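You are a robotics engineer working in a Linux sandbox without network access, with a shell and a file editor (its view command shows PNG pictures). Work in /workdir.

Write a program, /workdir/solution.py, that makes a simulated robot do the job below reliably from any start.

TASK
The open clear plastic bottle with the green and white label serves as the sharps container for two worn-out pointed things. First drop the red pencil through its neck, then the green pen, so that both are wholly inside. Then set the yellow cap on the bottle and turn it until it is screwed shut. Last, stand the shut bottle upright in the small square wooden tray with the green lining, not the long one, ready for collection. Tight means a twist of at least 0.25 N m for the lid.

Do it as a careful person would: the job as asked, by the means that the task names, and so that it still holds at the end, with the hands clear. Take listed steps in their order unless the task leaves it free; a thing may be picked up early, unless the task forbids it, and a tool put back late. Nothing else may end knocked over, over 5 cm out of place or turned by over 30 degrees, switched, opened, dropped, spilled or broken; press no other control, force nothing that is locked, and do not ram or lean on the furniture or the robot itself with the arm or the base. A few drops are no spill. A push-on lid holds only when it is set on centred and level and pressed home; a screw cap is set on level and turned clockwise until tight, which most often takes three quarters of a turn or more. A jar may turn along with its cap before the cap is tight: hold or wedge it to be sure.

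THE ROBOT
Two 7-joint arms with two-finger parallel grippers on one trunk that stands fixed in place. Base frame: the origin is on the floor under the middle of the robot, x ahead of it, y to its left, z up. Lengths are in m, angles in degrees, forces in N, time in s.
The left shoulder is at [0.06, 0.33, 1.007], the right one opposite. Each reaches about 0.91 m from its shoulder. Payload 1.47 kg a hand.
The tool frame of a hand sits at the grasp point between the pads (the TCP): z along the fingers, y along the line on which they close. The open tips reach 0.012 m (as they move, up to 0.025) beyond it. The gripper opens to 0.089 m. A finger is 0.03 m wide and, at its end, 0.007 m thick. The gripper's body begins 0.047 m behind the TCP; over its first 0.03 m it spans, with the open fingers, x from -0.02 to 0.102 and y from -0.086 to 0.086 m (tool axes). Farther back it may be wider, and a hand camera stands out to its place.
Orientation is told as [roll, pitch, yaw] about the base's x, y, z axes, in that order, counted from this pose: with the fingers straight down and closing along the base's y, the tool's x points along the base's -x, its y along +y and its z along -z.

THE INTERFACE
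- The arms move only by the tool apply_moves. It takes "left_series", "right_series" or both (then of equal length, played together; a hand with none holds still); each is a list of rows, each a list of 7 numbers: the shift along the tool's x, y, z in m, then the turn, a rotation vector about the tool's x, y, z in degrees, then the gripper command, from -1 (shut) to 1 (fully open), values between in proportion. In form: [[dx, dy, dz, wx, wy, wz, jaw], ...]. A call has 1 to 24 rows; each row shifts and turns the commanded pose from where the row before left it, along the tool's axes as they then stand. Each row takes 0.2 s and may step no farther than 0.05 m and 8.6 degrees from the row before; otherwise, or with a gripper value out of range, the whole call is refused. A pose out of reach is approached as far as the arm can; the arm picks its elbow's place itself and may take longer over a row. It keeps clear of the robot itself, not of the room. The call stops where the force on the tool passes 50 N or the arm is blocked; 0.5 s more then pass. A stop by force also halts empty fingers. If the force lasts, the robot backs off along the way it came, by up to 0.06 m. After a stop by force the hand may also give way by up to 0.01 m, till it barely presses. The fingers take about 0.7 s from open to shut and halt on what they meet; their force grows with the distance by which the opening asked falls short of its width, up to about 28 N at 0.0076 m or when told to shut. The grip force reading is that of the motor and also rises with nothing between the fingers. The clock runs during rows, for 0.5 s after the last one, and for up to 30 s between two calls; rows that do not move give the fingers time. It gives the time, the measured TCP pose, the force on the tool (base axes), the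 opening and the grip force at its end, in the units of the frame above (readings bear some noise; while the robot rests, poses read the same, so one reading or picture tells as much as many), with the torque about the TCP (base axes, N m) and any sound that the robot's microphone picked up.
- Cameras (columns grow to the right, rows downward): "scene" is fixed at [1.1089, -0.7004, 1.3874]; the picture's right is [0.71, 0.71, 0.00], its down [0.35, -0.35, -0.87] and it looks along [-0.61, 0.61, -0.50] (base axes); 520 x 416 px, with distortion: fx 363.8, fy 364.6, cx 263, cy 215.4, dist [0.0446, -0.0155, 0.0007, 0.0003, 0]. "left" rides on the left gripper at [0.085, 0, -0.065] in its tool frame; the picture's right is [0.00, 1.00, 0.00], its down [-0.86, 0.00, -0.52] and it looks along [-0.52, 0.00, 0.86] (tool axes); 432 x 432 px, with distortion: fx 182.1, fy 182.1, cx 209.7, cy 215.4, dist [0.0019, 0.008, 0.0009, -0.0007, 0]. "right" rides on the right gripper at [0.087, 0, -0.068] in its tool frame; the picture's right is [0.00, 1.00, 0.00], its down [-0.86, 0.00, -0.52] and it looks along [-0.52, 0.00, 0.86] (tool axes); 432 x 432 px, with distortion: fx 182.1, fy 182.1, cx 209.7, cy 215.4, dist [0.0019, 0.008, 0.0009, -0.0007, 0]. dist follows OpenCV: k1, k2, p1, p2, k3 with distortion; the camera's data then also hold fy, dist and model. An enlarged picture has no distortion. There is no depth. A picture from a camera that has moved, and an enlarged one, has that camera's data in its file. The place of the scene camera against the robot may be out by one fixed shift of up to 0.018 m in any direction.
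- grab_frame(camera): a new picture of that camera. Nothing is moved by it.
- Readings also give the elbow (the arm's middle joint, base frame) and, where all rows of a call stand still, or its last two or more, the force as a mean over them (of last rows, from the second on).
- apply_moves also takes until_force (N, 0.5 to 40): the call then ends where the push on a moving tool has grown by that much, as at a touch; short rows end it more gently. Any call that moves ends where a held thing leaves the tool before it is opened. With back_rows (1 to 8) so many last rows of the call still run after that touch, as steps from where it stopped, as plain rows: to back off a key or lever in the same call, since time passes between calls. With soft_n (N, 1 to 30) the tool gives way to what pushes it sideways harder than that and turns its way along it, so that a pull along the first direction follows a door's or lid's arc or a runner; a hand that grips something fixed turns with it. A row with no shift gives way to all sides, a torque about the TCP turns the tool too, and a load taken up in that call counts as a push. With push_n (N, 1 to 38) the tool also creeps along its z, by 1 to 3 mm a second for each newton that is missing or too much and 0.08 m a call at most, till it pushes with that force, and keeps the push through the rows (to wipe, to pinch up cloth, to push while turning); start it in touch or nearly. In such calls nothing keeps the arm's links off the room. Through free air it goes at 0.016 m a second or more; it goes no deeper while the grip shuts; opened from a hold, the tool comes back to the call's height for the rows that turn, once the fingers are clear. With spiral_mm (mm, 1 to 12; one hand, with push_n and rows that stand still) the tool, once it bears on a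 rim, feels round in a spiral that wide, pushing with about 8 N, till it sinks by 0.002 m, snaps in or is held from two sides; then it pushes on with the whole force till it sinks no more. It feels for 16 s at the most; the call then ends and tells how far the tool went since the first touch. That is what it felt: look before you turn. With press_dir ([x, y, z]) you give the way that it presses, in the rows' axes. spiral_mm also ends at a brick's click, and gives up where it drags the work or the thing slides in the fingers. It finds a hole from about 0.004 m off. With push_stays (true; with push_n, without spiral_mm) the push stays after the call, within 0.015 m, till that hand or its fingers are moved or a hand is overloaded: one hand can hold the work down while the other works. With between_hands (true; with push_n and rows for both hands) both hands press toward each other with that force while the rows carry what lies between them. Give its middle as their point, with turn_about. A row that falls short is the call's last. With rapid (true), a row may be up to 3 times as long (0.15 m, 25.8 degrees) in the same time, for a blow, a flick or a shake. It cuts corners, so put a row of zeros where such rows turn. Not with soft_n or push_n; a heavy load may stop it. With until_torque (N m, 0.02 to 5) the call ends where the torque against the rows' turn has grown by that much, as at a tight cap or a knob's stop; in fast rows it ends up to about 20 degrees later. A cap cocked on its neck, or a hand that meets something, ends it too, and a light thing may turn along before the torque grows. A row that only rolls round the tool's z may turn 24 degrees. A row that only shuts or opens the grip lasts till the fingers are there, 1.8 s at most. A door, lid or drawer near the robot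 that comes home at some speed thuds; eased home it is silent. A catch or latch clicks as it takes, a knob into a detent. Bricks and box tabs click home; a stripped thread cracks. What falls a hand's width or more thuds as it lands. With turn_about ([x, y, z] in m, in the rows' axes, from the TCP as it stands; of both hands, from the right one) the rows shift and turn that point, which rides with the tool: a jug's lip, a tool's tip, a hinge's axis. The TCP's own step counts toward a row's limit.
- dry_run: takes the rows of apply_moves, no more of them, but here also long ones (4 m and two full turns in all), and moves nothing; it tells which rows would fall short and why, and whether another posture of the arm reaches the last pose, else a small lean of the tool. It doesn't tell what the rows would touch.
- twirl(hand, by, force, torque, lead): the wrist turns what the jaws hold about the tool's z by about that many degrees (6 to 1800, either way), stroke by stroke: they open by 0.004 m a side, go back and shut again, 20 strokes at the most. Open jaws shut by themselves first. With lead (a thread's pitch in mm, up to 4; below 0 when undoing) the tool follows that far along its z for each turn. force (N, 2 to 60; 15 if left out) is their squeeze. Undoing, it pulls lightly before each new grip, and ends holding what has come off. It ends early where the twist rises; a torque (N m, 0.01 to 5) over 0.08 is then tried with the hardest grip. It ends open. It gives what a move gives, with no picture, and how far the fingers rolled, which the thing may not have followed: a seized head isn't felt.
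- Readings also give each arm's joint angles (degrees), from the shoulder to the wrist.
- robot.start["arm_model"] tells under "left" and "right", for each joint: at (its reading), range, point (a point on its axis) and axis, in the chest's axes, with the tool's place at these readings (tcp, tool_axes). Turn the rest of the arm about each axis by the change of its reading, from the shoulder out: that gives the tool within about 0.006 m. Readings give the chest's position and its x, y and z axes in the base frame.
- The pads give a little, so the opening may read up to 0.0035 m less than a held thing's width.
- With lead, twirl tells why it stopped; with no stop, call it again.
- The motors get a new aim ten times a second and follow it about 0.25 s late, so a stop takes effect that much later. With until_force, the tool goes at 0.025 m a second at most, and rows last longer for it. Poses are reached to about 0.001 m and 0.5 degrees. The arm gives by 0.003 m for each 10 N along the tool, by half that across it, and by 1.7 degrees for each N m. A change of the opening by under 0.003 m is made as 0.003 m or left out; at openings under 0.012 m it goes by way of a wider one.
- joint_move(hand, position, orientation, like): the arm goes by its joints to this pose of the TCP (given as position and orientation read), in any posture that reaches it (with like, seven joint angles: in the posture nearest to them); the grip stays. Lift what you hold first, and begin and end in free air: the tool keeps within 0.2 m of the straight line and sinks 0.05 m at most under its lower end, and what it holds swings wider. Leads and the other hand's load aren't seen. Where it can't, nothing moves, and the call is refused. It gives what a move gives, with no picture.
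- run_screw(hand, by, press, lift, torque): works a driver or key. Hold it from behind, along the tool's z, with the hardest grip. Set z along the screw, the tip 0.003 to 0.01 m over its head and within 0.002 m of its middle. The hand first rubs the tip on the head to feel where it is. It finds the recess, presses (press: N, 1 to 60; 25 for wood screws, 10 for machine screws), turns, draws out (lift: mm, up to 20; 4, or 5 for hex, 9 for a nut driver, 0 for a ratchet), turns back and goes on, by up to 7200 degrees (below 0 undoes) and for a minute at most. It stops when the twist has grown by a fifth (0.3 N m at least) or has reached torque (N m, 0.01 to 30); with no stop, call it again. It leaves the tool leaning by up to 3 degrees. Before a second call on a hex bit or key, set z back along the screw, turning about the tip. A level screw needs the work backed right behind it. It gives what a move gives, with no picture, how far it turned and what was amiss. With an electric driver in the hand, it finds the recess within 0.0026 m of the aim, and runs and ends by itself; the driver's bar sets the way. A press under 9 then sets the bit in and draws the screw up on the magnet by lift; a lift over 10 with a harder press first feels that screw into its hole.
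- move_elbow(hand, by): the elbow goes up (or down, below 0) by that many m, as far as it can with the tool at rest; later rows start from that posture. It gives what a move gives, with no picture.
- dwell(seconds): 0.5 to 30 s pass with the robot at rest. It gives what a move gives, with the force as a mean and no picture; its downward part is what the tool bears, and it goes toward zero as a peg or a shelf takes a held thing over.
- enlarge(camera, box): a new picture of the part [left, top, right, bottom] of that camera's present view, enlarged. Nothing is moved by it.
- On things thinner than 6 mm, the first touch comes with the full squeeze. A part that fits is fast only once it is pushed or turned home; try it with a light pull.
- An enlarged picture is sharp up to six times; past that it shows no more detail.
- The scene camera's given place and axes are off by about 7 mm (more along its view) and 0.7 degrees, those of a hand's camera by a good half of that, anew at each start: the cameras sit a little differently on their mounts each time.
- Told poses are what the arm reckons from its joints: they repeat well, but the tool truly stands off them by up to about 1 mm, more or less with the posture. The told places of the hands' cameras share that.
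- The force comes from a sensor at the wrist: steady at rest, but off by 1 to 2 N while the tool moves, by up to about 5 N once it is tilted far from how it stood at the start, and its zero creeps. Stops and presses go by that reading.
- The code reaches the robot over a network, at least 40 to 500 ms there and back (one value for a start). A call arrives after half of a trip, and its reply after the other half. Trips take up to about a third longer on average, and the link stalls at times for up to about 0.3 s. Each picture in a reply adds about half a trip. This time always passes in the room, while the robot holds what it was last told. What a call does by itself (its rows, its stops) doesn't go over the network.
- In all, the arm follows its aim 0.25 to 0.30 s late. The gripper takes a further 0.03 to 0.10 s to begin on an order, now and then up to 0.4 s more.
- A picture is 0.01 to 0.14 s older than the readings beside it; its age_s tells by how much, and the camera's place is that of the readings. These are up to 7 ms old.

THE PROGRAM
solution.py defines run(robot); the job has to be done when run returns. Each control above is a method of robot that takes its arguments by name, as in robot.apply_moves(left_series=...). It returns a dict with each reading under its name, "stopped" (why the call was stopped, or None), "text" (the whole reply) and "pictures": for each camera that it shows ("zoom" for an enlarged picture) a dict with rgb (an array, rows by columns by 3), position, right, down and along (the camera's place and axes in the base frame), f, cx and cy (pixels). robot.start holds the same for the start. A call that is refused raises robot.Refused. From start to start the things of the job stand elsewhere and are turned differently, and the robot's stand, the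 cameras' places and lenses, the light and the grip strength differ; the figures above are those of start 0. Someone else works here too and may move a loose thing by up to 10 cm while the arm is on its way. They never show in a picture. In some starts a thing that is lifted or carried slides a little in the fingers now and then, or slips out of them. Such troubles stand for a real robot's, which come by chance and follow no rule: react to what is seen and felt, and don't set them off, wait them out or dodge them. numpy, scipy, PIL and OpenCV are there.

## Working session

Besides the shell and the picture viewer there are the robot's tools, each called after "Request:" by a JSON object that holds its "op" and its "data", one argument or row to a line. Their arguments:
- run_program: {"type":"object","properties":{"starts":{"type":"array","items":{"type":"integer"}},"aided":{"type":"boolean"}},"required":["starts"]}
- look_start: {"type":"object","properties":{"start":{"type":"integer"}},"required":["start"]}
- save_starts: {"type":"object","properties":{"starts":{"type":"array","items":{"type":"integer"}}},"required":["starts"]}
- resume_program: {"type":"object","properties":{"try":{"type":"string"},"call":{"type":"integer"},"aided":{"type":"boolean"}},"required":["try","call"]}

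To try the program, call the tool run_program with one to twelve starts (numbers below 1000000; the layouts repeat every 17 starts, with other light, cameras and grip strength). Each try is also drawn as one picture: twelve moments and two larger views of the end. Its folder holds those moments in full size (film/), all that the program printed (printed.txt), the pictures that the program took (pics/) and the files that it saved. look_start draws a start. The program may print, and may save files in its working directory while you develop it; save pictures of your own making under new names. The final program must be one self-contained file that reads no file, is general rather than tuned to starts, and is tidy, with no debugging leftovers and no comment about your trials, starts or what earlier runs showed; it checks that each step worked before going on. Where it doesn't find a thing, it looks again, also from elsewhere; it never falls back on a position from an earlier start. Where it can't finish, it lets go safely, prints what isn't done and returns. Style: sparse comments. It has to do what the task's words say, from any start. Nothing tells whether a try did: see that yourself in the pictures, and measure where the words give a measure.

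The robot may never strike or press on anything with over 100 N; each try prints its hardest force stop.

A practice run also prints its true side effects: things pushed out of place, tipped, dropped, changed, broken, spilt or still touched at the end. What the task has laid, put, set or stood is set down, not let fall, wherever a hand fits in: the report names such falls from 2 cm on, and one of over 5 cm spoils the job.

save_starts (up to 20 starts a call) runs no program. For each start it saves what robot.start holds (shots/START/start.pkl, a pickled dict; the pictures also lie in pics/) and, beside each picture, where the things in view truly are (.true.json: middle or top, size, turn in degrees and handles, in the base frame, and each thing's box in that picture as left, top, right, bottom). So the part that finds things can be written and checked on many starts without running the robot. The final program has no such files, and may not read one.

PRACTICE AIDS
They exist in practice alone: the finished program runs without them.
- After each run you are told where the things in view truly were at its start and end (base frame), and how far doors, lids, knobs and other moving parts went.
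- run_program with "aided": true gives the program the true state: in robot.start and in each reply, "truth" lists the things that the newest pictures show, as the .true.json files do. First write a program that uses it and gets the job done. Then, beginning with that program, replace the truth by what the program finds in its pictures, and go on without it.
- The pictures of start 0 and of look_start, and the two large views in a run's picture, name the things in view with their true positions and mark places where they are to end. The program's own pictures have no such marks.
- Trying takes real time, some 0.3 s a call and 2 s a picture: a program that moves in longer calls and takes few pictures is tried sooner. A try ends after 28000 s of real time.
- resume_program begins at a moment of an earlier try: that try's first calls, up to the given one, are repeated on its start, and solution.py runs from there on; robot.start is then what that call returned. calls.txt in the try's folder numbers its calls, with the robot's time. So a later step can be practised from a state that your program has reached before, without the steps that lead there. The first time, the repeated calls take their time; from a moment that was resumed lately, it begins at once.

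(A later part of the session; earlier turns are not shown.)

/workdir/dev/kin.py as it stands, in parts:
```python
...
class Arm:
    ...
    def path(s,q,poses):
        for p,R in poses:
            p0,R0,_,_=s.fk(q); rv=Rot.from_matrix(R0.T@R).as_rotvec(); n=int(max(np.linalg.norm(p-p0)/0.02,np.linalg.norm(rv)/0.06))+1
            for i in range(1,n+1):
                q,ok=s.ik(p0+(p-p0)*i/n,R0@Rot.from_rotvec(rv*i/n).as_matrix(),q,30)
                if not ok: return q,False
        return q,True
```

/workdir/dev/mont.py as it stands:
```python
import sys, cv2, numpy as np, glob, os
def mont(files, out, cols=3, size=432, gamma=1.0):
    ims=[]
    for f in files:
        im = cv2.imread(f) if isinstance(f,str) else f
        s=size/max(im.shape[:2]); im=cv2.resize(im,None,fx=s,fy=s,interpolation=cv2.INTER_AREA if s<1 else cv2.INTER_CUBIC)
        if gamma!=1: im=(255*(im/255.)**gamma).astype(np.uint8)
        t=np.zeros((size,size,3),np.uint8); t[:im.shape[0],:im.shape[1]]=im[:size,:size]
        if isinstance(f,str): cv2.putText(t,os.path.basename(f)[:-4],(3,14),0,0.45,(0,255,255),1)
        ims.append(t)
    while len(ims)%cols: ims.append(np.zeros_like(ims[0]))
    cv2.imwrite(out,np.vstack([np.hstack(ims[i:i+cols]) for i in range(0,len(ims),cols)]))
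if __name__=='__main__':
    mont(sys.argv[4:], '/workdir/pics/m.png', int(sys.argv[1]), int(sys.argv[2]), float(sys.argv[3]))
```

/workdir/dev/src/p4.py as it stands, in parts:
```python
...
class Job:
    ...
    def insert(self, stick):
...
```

Request:
{"op": "run_program", "data": {
  "starts": [107,108,109,110,111,112,113,114,115,116,117,118]
}}

```text
start 107: the program ran to its end; ended at 402 s after 220 calls; force stops 0; side effects: none; picture: runs/040_start107/film.png
truly, at the start (base frame, m): pencil middle [0.564, -0.176, 0.754], turned 108.0 degrees; water bottle middle [0.636, -0.034, 0.856], turned 36.0 degrees; pen middle [0.595, -0.5, 0.755], turned -135.0 degrees; weighing tray top [0.583, 0.226, 0.755], turned 31.0 degrees
truly, at the end (base frame, m): pencil middle [0.594, 0.225, 0.845], turned 161.0 degrees; water bottle middle [0.588, 0.223, 0.861], turned 34.0 degrees; pen middle [0.581, 0.229, 0.828], turned -65.0 degrees; weighing tray top [0.583, 0.226, 0.755], turned 31.0 degrees; lid middle [0.588, 0.223, 0.965], turned 9.0 degrees
truly, parts that move: clock rocker turns from -6 (shut) to 6 (open) degrees: -6 at the start, -6 to -6 on the way, -6 at the end; clock minutes button slides from 0 (shut) to 3 (open) mm: -0 at the start, -0 to -0 on the way, -0 at the end; clock start button slides from 0 (shut) to 3 (open) mm: -0 at the start, -0 to -0 on the way, -0 at the end; clock reset button slides from 0 (shut) to 3 (open) mm: -0 at the start, -0 to -0 on the way, -0 at the end; clock power switch slides from 0 (shut) to 14 (open) mm: 14 at the start, 14 to 14 on the way, 14 at the end; battery lid turns from 0 (shut) to 88 (open) degrees: -0 at the start, -0 to -0 on the way, -0 at the end; battery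 lid catch slides from 0 (shut) to 9 (open) mm: 0 at the start, 0 to 0 on the way, 0 at the end; ink pad lid turns from 0 (shut) to 130 (open) degrees: -0 at the start, -0 to -0 on the way, -0 at the end
Could not drop the pen in: the pen was no longer where it had been seen.
The cap is tight at 0.37 N m.

start 108: the program ran to its end; ended at 281 s after 153 calls; force stops 0; side effects: none; picture: runs/040_start108/film.png
truly, at the start (base frame, m): pencil middle [0.586, -0.14, 0.754], turned 79.0 degrees; water bottle middle [0.624, 0.058, 0.856], turned -41.0 degrees; pen middle [0.712, -0.195, 0.755], turned -86.0 degrees; weighing tray top [0.785, 0.108, 0.755], turned -79.0 degrees
truly, at the end (base frame, m): pencil middle [0.786, 0.104, 0.845], turned 143.0 degrees; water bottle middle [0.783, 0.107, 0.862], turned -41.0 degrees; pen middle [0.779, 0.111, 0.827], turned -130.0 degrees; weighing tray top [0.785, 0.108, 0.755], turned -79.0 degrees
truly, parts that move: clock minutes button slides from 0 (shut) to 3 (open) mm: -0 at the start, -0 to -0 on the way, -0 at the end; clock start button slides from 0 (shut) to 3 (open) mm: -0 at the start, -0 to -0 on the way, -0 at the end; clock rocker turns from -6 (shut) to 6 (open) degrees: -6 at the start, -6 to -6 on the way, -6 at the end; clock reset button slides from 0 (shut) to 3 (open) mm: -0 at the start, -0 to -0 on the way, -0 at the end; clock power switch slides from 0 (shut) to 14 (open) mm: 14 at the start, 14 to 14 on the way, 14 at the end; battery lid turns from 0 (shut) to 88 (open) degrees: -0 at the start, -0 to -0 on the way, -0 at the end; battery lid catch slides from 0 (shut) to 9 (open) mm: 0 at the start, 0 to 0 on the way, 0 at the end; ink pad lid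 turns from 0 (shut) to 130 (open) degrees: -0 at the start, -0 to -0 on the way, -0 at the end
The cap is tight at 0.37 N m.

start 109: the program ran to its end; ended at 266 s after 148 calls; force stops 0; side effects: none; picture: runs/040_start109/film.png
truly, at the start (base frame, m): pencil middle [0.65, -0.119, 0.754], turned 100.0 degrees; water bottle middle [0.524, 0.022, 0.856], turned -62.0 degrees; pen middle [0.573, -0.432, 0.755], turned -51.0 degrees; weighing tray top [0.581, 0.299, 0.755], turned 8.0 degrees
truly, at the end (base frame, m): pencil middle [0.583, 0.296, 0.845], turned 111.0 degrees; water bottle middle [0.581, 0.299, 0.861], turned -61.0 degrees; pen middle [0.568, 0.302, 0.829], turned -51.0 degrees; weighing tray top [0.581, 0.299, 0.755], turned 8.0 degrees; lid middle [0.581, 0.299, 0.965], turned 11.0 degrees; weighing tray middle [0.581, 0.299, 0.758], turned 8.0 degrees
truly, parts that move: clock rocker turns from -6 (shut) to 6 (open) degrees: -6 at the start, -6 to -6 on the way, -6 at the end; clock start button slides from 0 (shut) to 3 (open) mm: -0 at the start, -0 to -0 on the way, -0 at the end; clock minutes button slides from 0 (shut) to 3 (open) mm: -0 at the start, -0 to -0 on the way, -0 at the end; clock reset button slides from 0 (shut) to 3 (open) mm: -0 at the start, -0 to -0 on the way, -0 at the end; clock power switch slides from 0 (shut) to 14 (open) mm: 14 at the start, 14 to 14 on the way, 14 at the end; battery lid turns from 0 (shut) to 88 (open) degrees: -0 at the start, -0 to -0 on the way, -0 at the end; battery lid catch slides from 0 (shut) to 9 (open) mm: 0 at the start, 0 to 0 on the way, 0 at the end; ink pad lid turns from 0 (shut) to 130 (open) degrees: -0 at the start, -0 to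 -0 on the way, -0 at the end
The cap is tight at 0.37 N m.

start 110: the program ran to its end; ended at 406 s after 193 calls; force stops 0; side effects: none; picture: runs/040_start110/film.png
truly, at the start (base frame, m): pencil middle [0.534, -0.012, 0.754], turned 57.0 degrees; water bottle middle [0.68, -0.008, 0.856], turned -171.0 degrees; pen middle [0.581, -0.126, 0.755], turned -173.0 degrees; weighing tray top [0.572, 0.337, 0.755], turned 30.0 degrees
truly, at the end (base frame, m): pencil middle [0.571, 0.341, 0.845], turned -128.0 degrees; water bottle middle [0.57, 0.336, 0.861], turned -173.0 degrees; pen middle [0.574, 0.331, 0.825], turned -128.0 degrees; weighing tray top [0.572, 0.337, 0.755], turned 30.0 degrees; lid middle [0.57, 0.336, 0.965], turned 16.0 degrees; weighing tray middle [0.572, 0.337, 0.758], turned 30.0 degrees
truly, parts that move: clock rocker turns from -6 (shut) to 6 (open) degrees: -6 at the start, -6 to -6 on the way, -6 at the end; clock start button slides from 0 (shut) to 3 (open) mm: -0 at the start, -0 to -0 on the way, -0 at the end; clock reset button slides from 0 (shut) to 3 (open) mm: -0 at the start, -0 to -0 on the way, -0 at the end; clock power switch slides from 0 (shut) to 14 (open) mm: 14 at the start, 14 to 14 on the way, 14 at the end; clock minutes button slides from 0 (shut) to 3 (open) mm: -0 at the start, -0 to -0 on the way, -0 at the end; battery lid turns from 0 (shut) to 88 (open) degrees: -0 at the start, -0 to -0 on the way, -0 at the end; kitchen scale tare button slides from 0 (shut) to 2 (open) mm: -0 at the start, -0 to -0 on the way, -0 at the end
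The cap is tight at 0.38 N m.

start 111: the program ran to its end; ended at 319 s after 184 calls; force stops 0; side effects: none; picture: runs/040_start111/film.png
truly, at the start (base frame, m): pencil middle [0.549, -0.186, 0.754], turned -129.0 degrees; water bottle middle [0.575, 0.104, 0.856], turned 174.0 degrees; pen middle [0.53, -0.091, 0.755], turned -178.0 degrees; weighing tray top [0.546, 0.302, 0.755], turned -109.0 degrees
truly, at the end (base frame, m): pencil middle [0.545, 0.3, 0.845], turned 79.0 degrees; water bottle middle [0.548, 0.304, 0.861], turned 173.0 degrees; pen middle [0.547, 0.31, 0.827], turned -17.0 degrees; weighing tray top [0.546, 0.302, 0.755], turned -109.0 degrees; lid middle [0.548, 0.304, 0.965], turned 15.0 degrees; weighing tray middle [0.546, 0.302, 0.758], turned -109.0 degrees
truly, parts that move: clock rocker turns from -6 (shut) to 6 (open) degrees: -6 at the start, -6 to -6 on the way, -6 at the end; clock start button slides from 0 (shut) to 3 (open) mm: -0 at the start, -0 to -0 on the way, -0 at the end; clock minutes button slides from 0 (shut) to 3 (open) mm: -0 at the start, -0 to -0 on the way, -0 at the end; clock reset button slides from 0 (shut) to 3 (open) mm: -0 at the start, -0 to -0 on the way, -0 at the end; battery lid turns from 0 (shut) to 88 (open) degrees: -0 at the start, -0 to -0 on the way, -0 at the end; kitchen scale tare button slides from 0 (shut) to 2 (open) mm: -0 at the start, -0 to -0 on the way, -0 at the end; ink pad lid turns from 0 (shut) to 130 (open) degrees: -0 at the start, -0 to -0 on the way, -0 at the end; clock power switch slides from 0 (shut) to 14 (open) mm: 14 at the start, 14 to 14 on the way, 14 at the end
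The cap is tight at 0.37 N m.

start 112: the program ran to its end; ended at 437 s after 245 calls; force stops 0; side effects: none; picture: runs/040_start112/film.png
truly, at the start (base frame, m): pencil middle [0.668, -0.166, 0.754], turned 86.0 degrees; water bottle middle [0.551, -0.07, 0.856], turned 99.0 degrees; pen middle [0.524, -0.321, 0.755], turned -17.0 degrees; weighing tray top [0.64, 0.351, 0.755], turned 76.0 degrees
truly, at the end (base frame, m): pencil middle [0.645, 0.354, 0.845], turned -121.0 degrees; water bottle middle [0.641, 0.349, 0.861], turned 99.0 degrees; pen middle [0.646, 0.342, 0.828], turned 169.0 degrees; weighing tray top [0.64, 0.351, 0.755], turned 76.0 degrees; lid middle [0.641, 0.349, 0.965], turned 10.0 degrees; weighing tray middle [0.64, 0.351, 0.758], turned 76.0 degrees
truly, parts that move: clock rocker turns from -6 (shut) to 6 (open) degrees: -6 at the start, -6 to -6 on the way, -6 at the end; clock start button slides from 0 (shut) to 3 (open) mm: -0 at the start, -0 to -0 on the way, -0 at the end; clock minutes button slides from 0 (shut) to 3 (open) mm: -0 at the start, -0 to -0 on the way, -0 at the end; clock reset button slides from 0 (shut) to 3 (open) mm: -0 at the start, -0 to -0 on the way, -0 at the end; clock power switch slides from 0 (shut) to 14 (open) mm: 14 at the start, 14 to 14 on the way, 14 at the end; battery lid turns from 0 (shut) to 88 (open) degrees: -0 at the start, -0 to -0 on the way, -0 at the end; battery lid catch slides from 0 (shut) to 9 (open) mm: 0 at the start, 0 to 0 on the way, 0 at the end; kitchen scale tare button slides from 0 (shut) to 2 (open) mm: -0 at the start, -0 to -0 on the way, -0 at the end
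Could not drop the pencil in: the pencil is not in the fingers.
Could not drop the pencil in: the pencil is not in the fingers.
The cap is tight at 0.38 N m.

start 113: the program ran to its end; ended at 355 s after 212 calls; force stops 0; side effects: none; picture: runs/040_start113/film.png
truly, at the start (base frame, m): pencil middle [0.634, -0.031, 0.754], turned 91.0 degrees; water bottle middle [0.563, -0.049, 0.856], turned 59.0 degrees; pen middle [0.658, -0.509, 0.755], turned 14.0 degrees; weighing tray top [0.639, 0.199, 0.755], turned 94.0 degrees
truly, at the end (base frame, m): pencil middle [0.638, 0.198, 0.845], turned 53.0 degrees; water bottle middle [0.643, 0.199, 0.861], turned 58.0 degrees; pen middle [0.648, 0.201, 0.827], turned -111.0 degrees; weighing tray top [0.639, 0.199, 0.755], turned 94.0 degrees; lid middle [0.643, 0.199, 0.965], turned 7.0 degrees
truly, parts that move: clock rocker turns from -6 (shut) to 6 (open) degrees: -6 at the start, -6 to -6 on the way, -6 at the end; clock minutes button slides from 0 (shut) to 3 (open) mm: -0 at the start, -0 to -0 on the way, -0 at the end; clock start button slides from 0 (shut) to 3 (open) mm: -0 at the start, -0 to -0 on the way, -0 at the end; battery lid turns from 0 (shut) to 88 (open) degrees: -0 at the start, -0 to -0 on the way, -0 at the end; battery lid catch slides from 0 (shut) to 9 (open) mm: 0 at the start, 0 to 0 on the way, 0 at the end; clock reset button slides from 0 (shut) to 3 (open) mm: -0 at the start, -0 to -0 on the way, -0 at the end; clock power switch slides from 0 (shut) to 14 (open) mm: 14 at the start, 14 to 14 on the way, 14 at the end; ink pad lid turns from 0 (shut) to 130 (open) degrees: -0 at the start, -0 to -0 on the way, -0 at the end
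Could not drop the pencil in: the pencil is not in the fingers.
The cap is tight at 0.37 N m.

start 114: the program ran to its end; ended at 285 s after 157 calls; force stops 0; side effects: none; picture: runs/040_start114/film.png
truly, at the start (base frame, m): pencil middle [0.601, -0.116, 0.754], turned -105.0 degrees; water bottle middle [0.612, 0.02, 0.856], turned -101.0 degrees; pen middle [0.723, -0.114, 0.755], turned 86.0 degrees; weighing tray top [0.705, 0.202, 0.755], turned -175.0 degrees
truly, at the end (base frame, m): pencil middle [0.701, 0.202, 0.845], turned 10.0 degrees; water bottle middle [0.707, 0.199, 0.861], turned -102.0 degrees; pen middle [0.709, 0.198, 0.826], turned 74.0 degrees; weighing tray top [0.705, 0.202, 0.755], turned -175.0 degrees; lid middle [0.707, 0.199, 0.965], turned 10.0 degrees
truly, parts that move: clock minutes button slides from 0 (shut) to 3 (open) mm: -0 at the start, -0 to -0 on the way, -0 at the end; clock start button slides from 0 (shut) to 3 (open) mm: -0 at the start, -0 to -0 on the way, -0 at the end; clock rocker turns from -6 (shut) to 6 (open) degrees: -6 at the start, -6 to -6 on the way, -6 at the end; clock reset button slides from 0 (shut) to 3 (open) mm: -0 at the start, -0 to -0 on the way, -0 at the end; clock power switch slides from 0 (shut) to 14 (open) mm: 14 at the start, 14 to 14 on the way, 14 at the end; battery lid turns from 0 (shut) to 88 (open) degrees: -0 at the start, -0 to -0 on the way, -0 at the end; battery lid catch slides from 0 (shut) to 9 (open) mm: 0 at the start, 0 to 0 on the way, 0 at the end; ink pad lid turns from 0 (shut) to 130 (open) degrees: -0 at the start, -0 to -0 on the way, -0 at the end
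The cap is tight at 0.37 N m.

start 115: the program ran to its end; ended at 345 s after 188 calls; force stops 0; side effects: none; picture: runs/040_start115/film.png
truly, at the start (base frame, m): pencil middle [0.514, -0.29, 0.754], turned -77.0 degrees; water bottle middle [0.613, -0.138, 0.856], turned -178.0 degrees; pen middle [0.659, -0.353, 0.755], turned -37.0 degrees; weighing tray top [0.595, 0.368, 0.755], turned 167.0 degrees
truly, at the end (base frame, m): pencil middle [0.598, 0.365, 0.845], turned 129.0 degrees; water bottle middle [0.597, 0.368, 0.861], turned -179.0 degrees; pen middle [0.591, 0.374, 0.828], turned 36.0 degrees; weighing tray top [0.595, 0.368, 0.755], turned 167.0 degrees; lid middle [0.597, 0.368, 0.965], turned 7.0 degrees; weighing tray middle [0.595, 0.368, 0.758], turned 167.0 degrees
truly, parts that move: clock rocker turns from -6 (shut) to 6 (open) degrees: -6 at the start, -6 to -6 on the way, -6 at the end; clock minutes button slides from 0 (shut) to 3 (open) mm: -0 at the start, -0 to -0 on the way, -0 at the end; clock start button slides from 0 (shut) to 3 (open) mm: -0 at the start, -0 to -0 on the way, -0 at the end; clock reset button slides from 0 (shut) to 3 (open) mm: -0 at the start, -0 to -0 on the way, -0 at the end; battery lid turns from 0 (shut) to 88 (open) degrees: -0 at the start, -0 to -0 on the way, -0 at the end; battery lid catch slides from 0 (shut) to 9 (open) mm: 0 at the start, 0 to 0 on the way, 0 at the end; clock power switch slides from 0 (shut) to 14 (open) mm: 14 at the start, 14 to 14 on the way, 14 at the end; kitchen scale tare button slides from 0 (shut) to 2 (open) mm: -0 at the start, -0 to -0 on the way, -0 at the end
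The cap is tight at 0.40 N m.

start 116: the program ran to its end; ended at 365 s after 214 calls; force stops 0; side effects: none; picture: runs/040_start116/film.png
truly, at the start (base frame, m): pencil middle [0.553, -0.075, 0.754], turned -108.0 degrees; water bottle middle [0.732, 0.171, 0.856], turned 126.0 degrees; pen middle [0.623, -0.323, 0.755], turned -102.0 degrees; weighing tray top [0.651, 0.315, 0.755], turned 118.0 degrees
truly, at the end (base frame, m): pencil middle [0.648, 0.31, 0.845], turned 62.0 degrees; water bottle middle [0.653, 0.311, 0.861], turned 127.0 degrees; pen middle [0.656, 0.305, 0.828], turned 82.0 degrees; weighing tray top [0.651, 0.315, 0.755], turned 118.0 degrees; lid middle [0.653, 0.311, 0.965], turned 8.0 degrees
truly, parts that move: clock rocker turns from -6 (shut) to 6 (open) degrees: -6 at the start, -6 to -6 on the way, -6 at the end; clock reset button slides from 0 (shut) to 3 (open) mm: -0 at the start, -0 to -0 on the way, -0 at the end; clock power switch slides from 0 (shut) to 14 (open) mm: 14 at the start, 14 to 14 on the way, 14 at the end; clock start button slides from 0 (shut) to 3 (open) mm: -0 at the start, -0 to -0 on the way, -0 at the end; kitchen scale tare button slides from 0 (shut) to 2 (open) mm: -0 at the start, -0 to -0 on the way, -0 at the end; ink pad lid turns from 0 (shut) to 130 (open) degrees: -0 at the start, -0 to -0 on the way, -0 at the end; clock minutes button slides from 0 (shut) to 3 (open) mm: -0 at the start, -0 to -0 on the way, -0 at the end; battery lid turns from 0 (shut) to 88 (open) degrees: -0 at the start, -0 to -0 on the way, -0 at the end
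Could not drop the pen in: stopped in row 6 (right hand): the held thing left the tool.
The cap is tight at 0.41 N m.

start 117: the program ran to its end; ended at 325 s after 181 calls; force stops 0; side effects: none; picture: runs/040_start117/film.png
truly, at the start (base frame, m): pencil middle [0.631, -0.108, 0.754], turned 12.0 degrees; water bottle middle [0.646, 0.097, 0.856], turned -17.0 degrees; pen middle [0.623, -0.297, 0.755], turned -44.0 degrees; weighing tray top [0.552, 0.428, 0.755], turned 121.0 degrees
truly, at the end (base frame, m): pencil middle [0.557, 0.422, 0.845], turned 86.0 degrees; water bottle middle [0.553, 0.426, 0.861], turned -24.0 degrees; pen middle [0.546, 0.423, 0.827], turned 62.0 degrees; weighing tray top [0.552, 0.428, 0.755], turned 121.0 degrees; lid middle [0.553, 0.426, 0.965], turned 5.0 degrees; weighing tray middle [0.552, 0.428, 0.758], turned 121.0 degrees
truly, parts that move: clock rocker turns from -6 (shut) to 6 (open) degrees: -6 at the start, -6 to -6 on the way, -6 at the end; clock start button slides from 0 (shut) to 3 (open) mm: -0 at the start, -0 to -0 on the way, -0 at the end; clock minutes button slides from 0 (shut) to 3 (open) mm: -0 at the start, -0 to -0 on the way, -0 at the end; clock reset button slides from 0 (shut) to 3 (open) mm: -0 at the start, -0 to -0 on the way, -0 at the end; ink pad lid turns from 0 (shut) to 130 (open) degrees: -0 at the start, -0 to -0 on the way, -0 at the end; kitchen scale tare button slides from 0 (shut) to 2 (open) mm: -0 at the start, -0 to -0 on the way, -0 at the end; clock power switch slides from 0 (shut) to 14 (open) mm: 14 at the start, 14 to 14 on the way, 14 at the end; battery lid turns from 0 (shut) to 88 (open) degrees: -0 at the start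, -0 to -0 on the way, -0 at the end
The cap is tight at 0.38 N m.

start 118: the program ran to its end; ended at 408 s after 207 calls; force stops 0; side effects: none; picture: runs/040_start118/film.png
truly, at the start (base frame, m): pencil middle [0.684, -0.268, 0.754], turned 76.0 degrees; water bottle middle [0.598, 0.025, 0.856], turned 36.0 degrees; pen middle [0.546, -0.123, 0.755], turned 51.0 degrees; weighing tray top [0.621, 0.209, 0.755], turned -105.0 degrees
truly, at the end (base frame, m): pencil middle [0.624, 0.214, 0.845], turned -54.0 degrees; water bottle middle [0.623, 0.207, 0.861], turned 36.0 degrees; pen middle [0.614, 0.208, 0.828], turned -35.0 degrees; weighing tray top [0.621, 0.209, 0.755], turned -105.0 degrees; lid middle [0.623, 0.207, 0.965], turned 7.0 degrees
truly, parts that move: clock rocker turns from -6 (shut) to 6 (open) degrees: -6 at the start, -6 to -6 on the way, -6 at the end; clock minutes button slides from 0 (shut) to 3 (open) mm: -0 at the start, -0 to -0 on the way, -0 at the end; clock start button slides from 0 (shut) to 3 (open) mm: -0 at the start, -0 to -0 on the way, -0 at the end; battery lid turns from 0 (shut) to 88 (open) degrees: -0 at the start, -0 to -0 on the way, -0 at the end; battery lid catch slides from 0 (shut) to 9 (open) mm: 0 at the start, 0 to 0 on the way, 0 at the end; clock reset button slides from 0 (shut) to 3 (open) mm: -0 at the start, -0 to -0 on the way, -0 at the end; clock power switch slides from 0 (shut) to 14 (open) mm: 14 at the start, 14 to 14 on the way, 14 at the end; kitchen scale tare button slides from 0 (shut) to 2 (open) mm: -0 at the start, -0 to -0 on the way, -0 at the end
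Could not drop the pencil in: the pencil is not in the fingers.
The cap is tight at 0.36 N m.
```

```bash
cd /workdir && python3 - <<'E'
import sys,glob,cv2; sys.path.insert(0,'dev')
from mont import mont
ims=[]
for s in range(107,119):
    im=cv2.imread(sorted(glob.glob(f'runs/040_start{s}/film/*.png'))[-1]); cv2.putText(im,str(s),(5,20),0,0.7,(0,255,255),2); ims.append(im)
print(im.shape)
mont(ims,'pics/m.png',4,460,0.8)
E
```

```text
(400, 640, 3)
```

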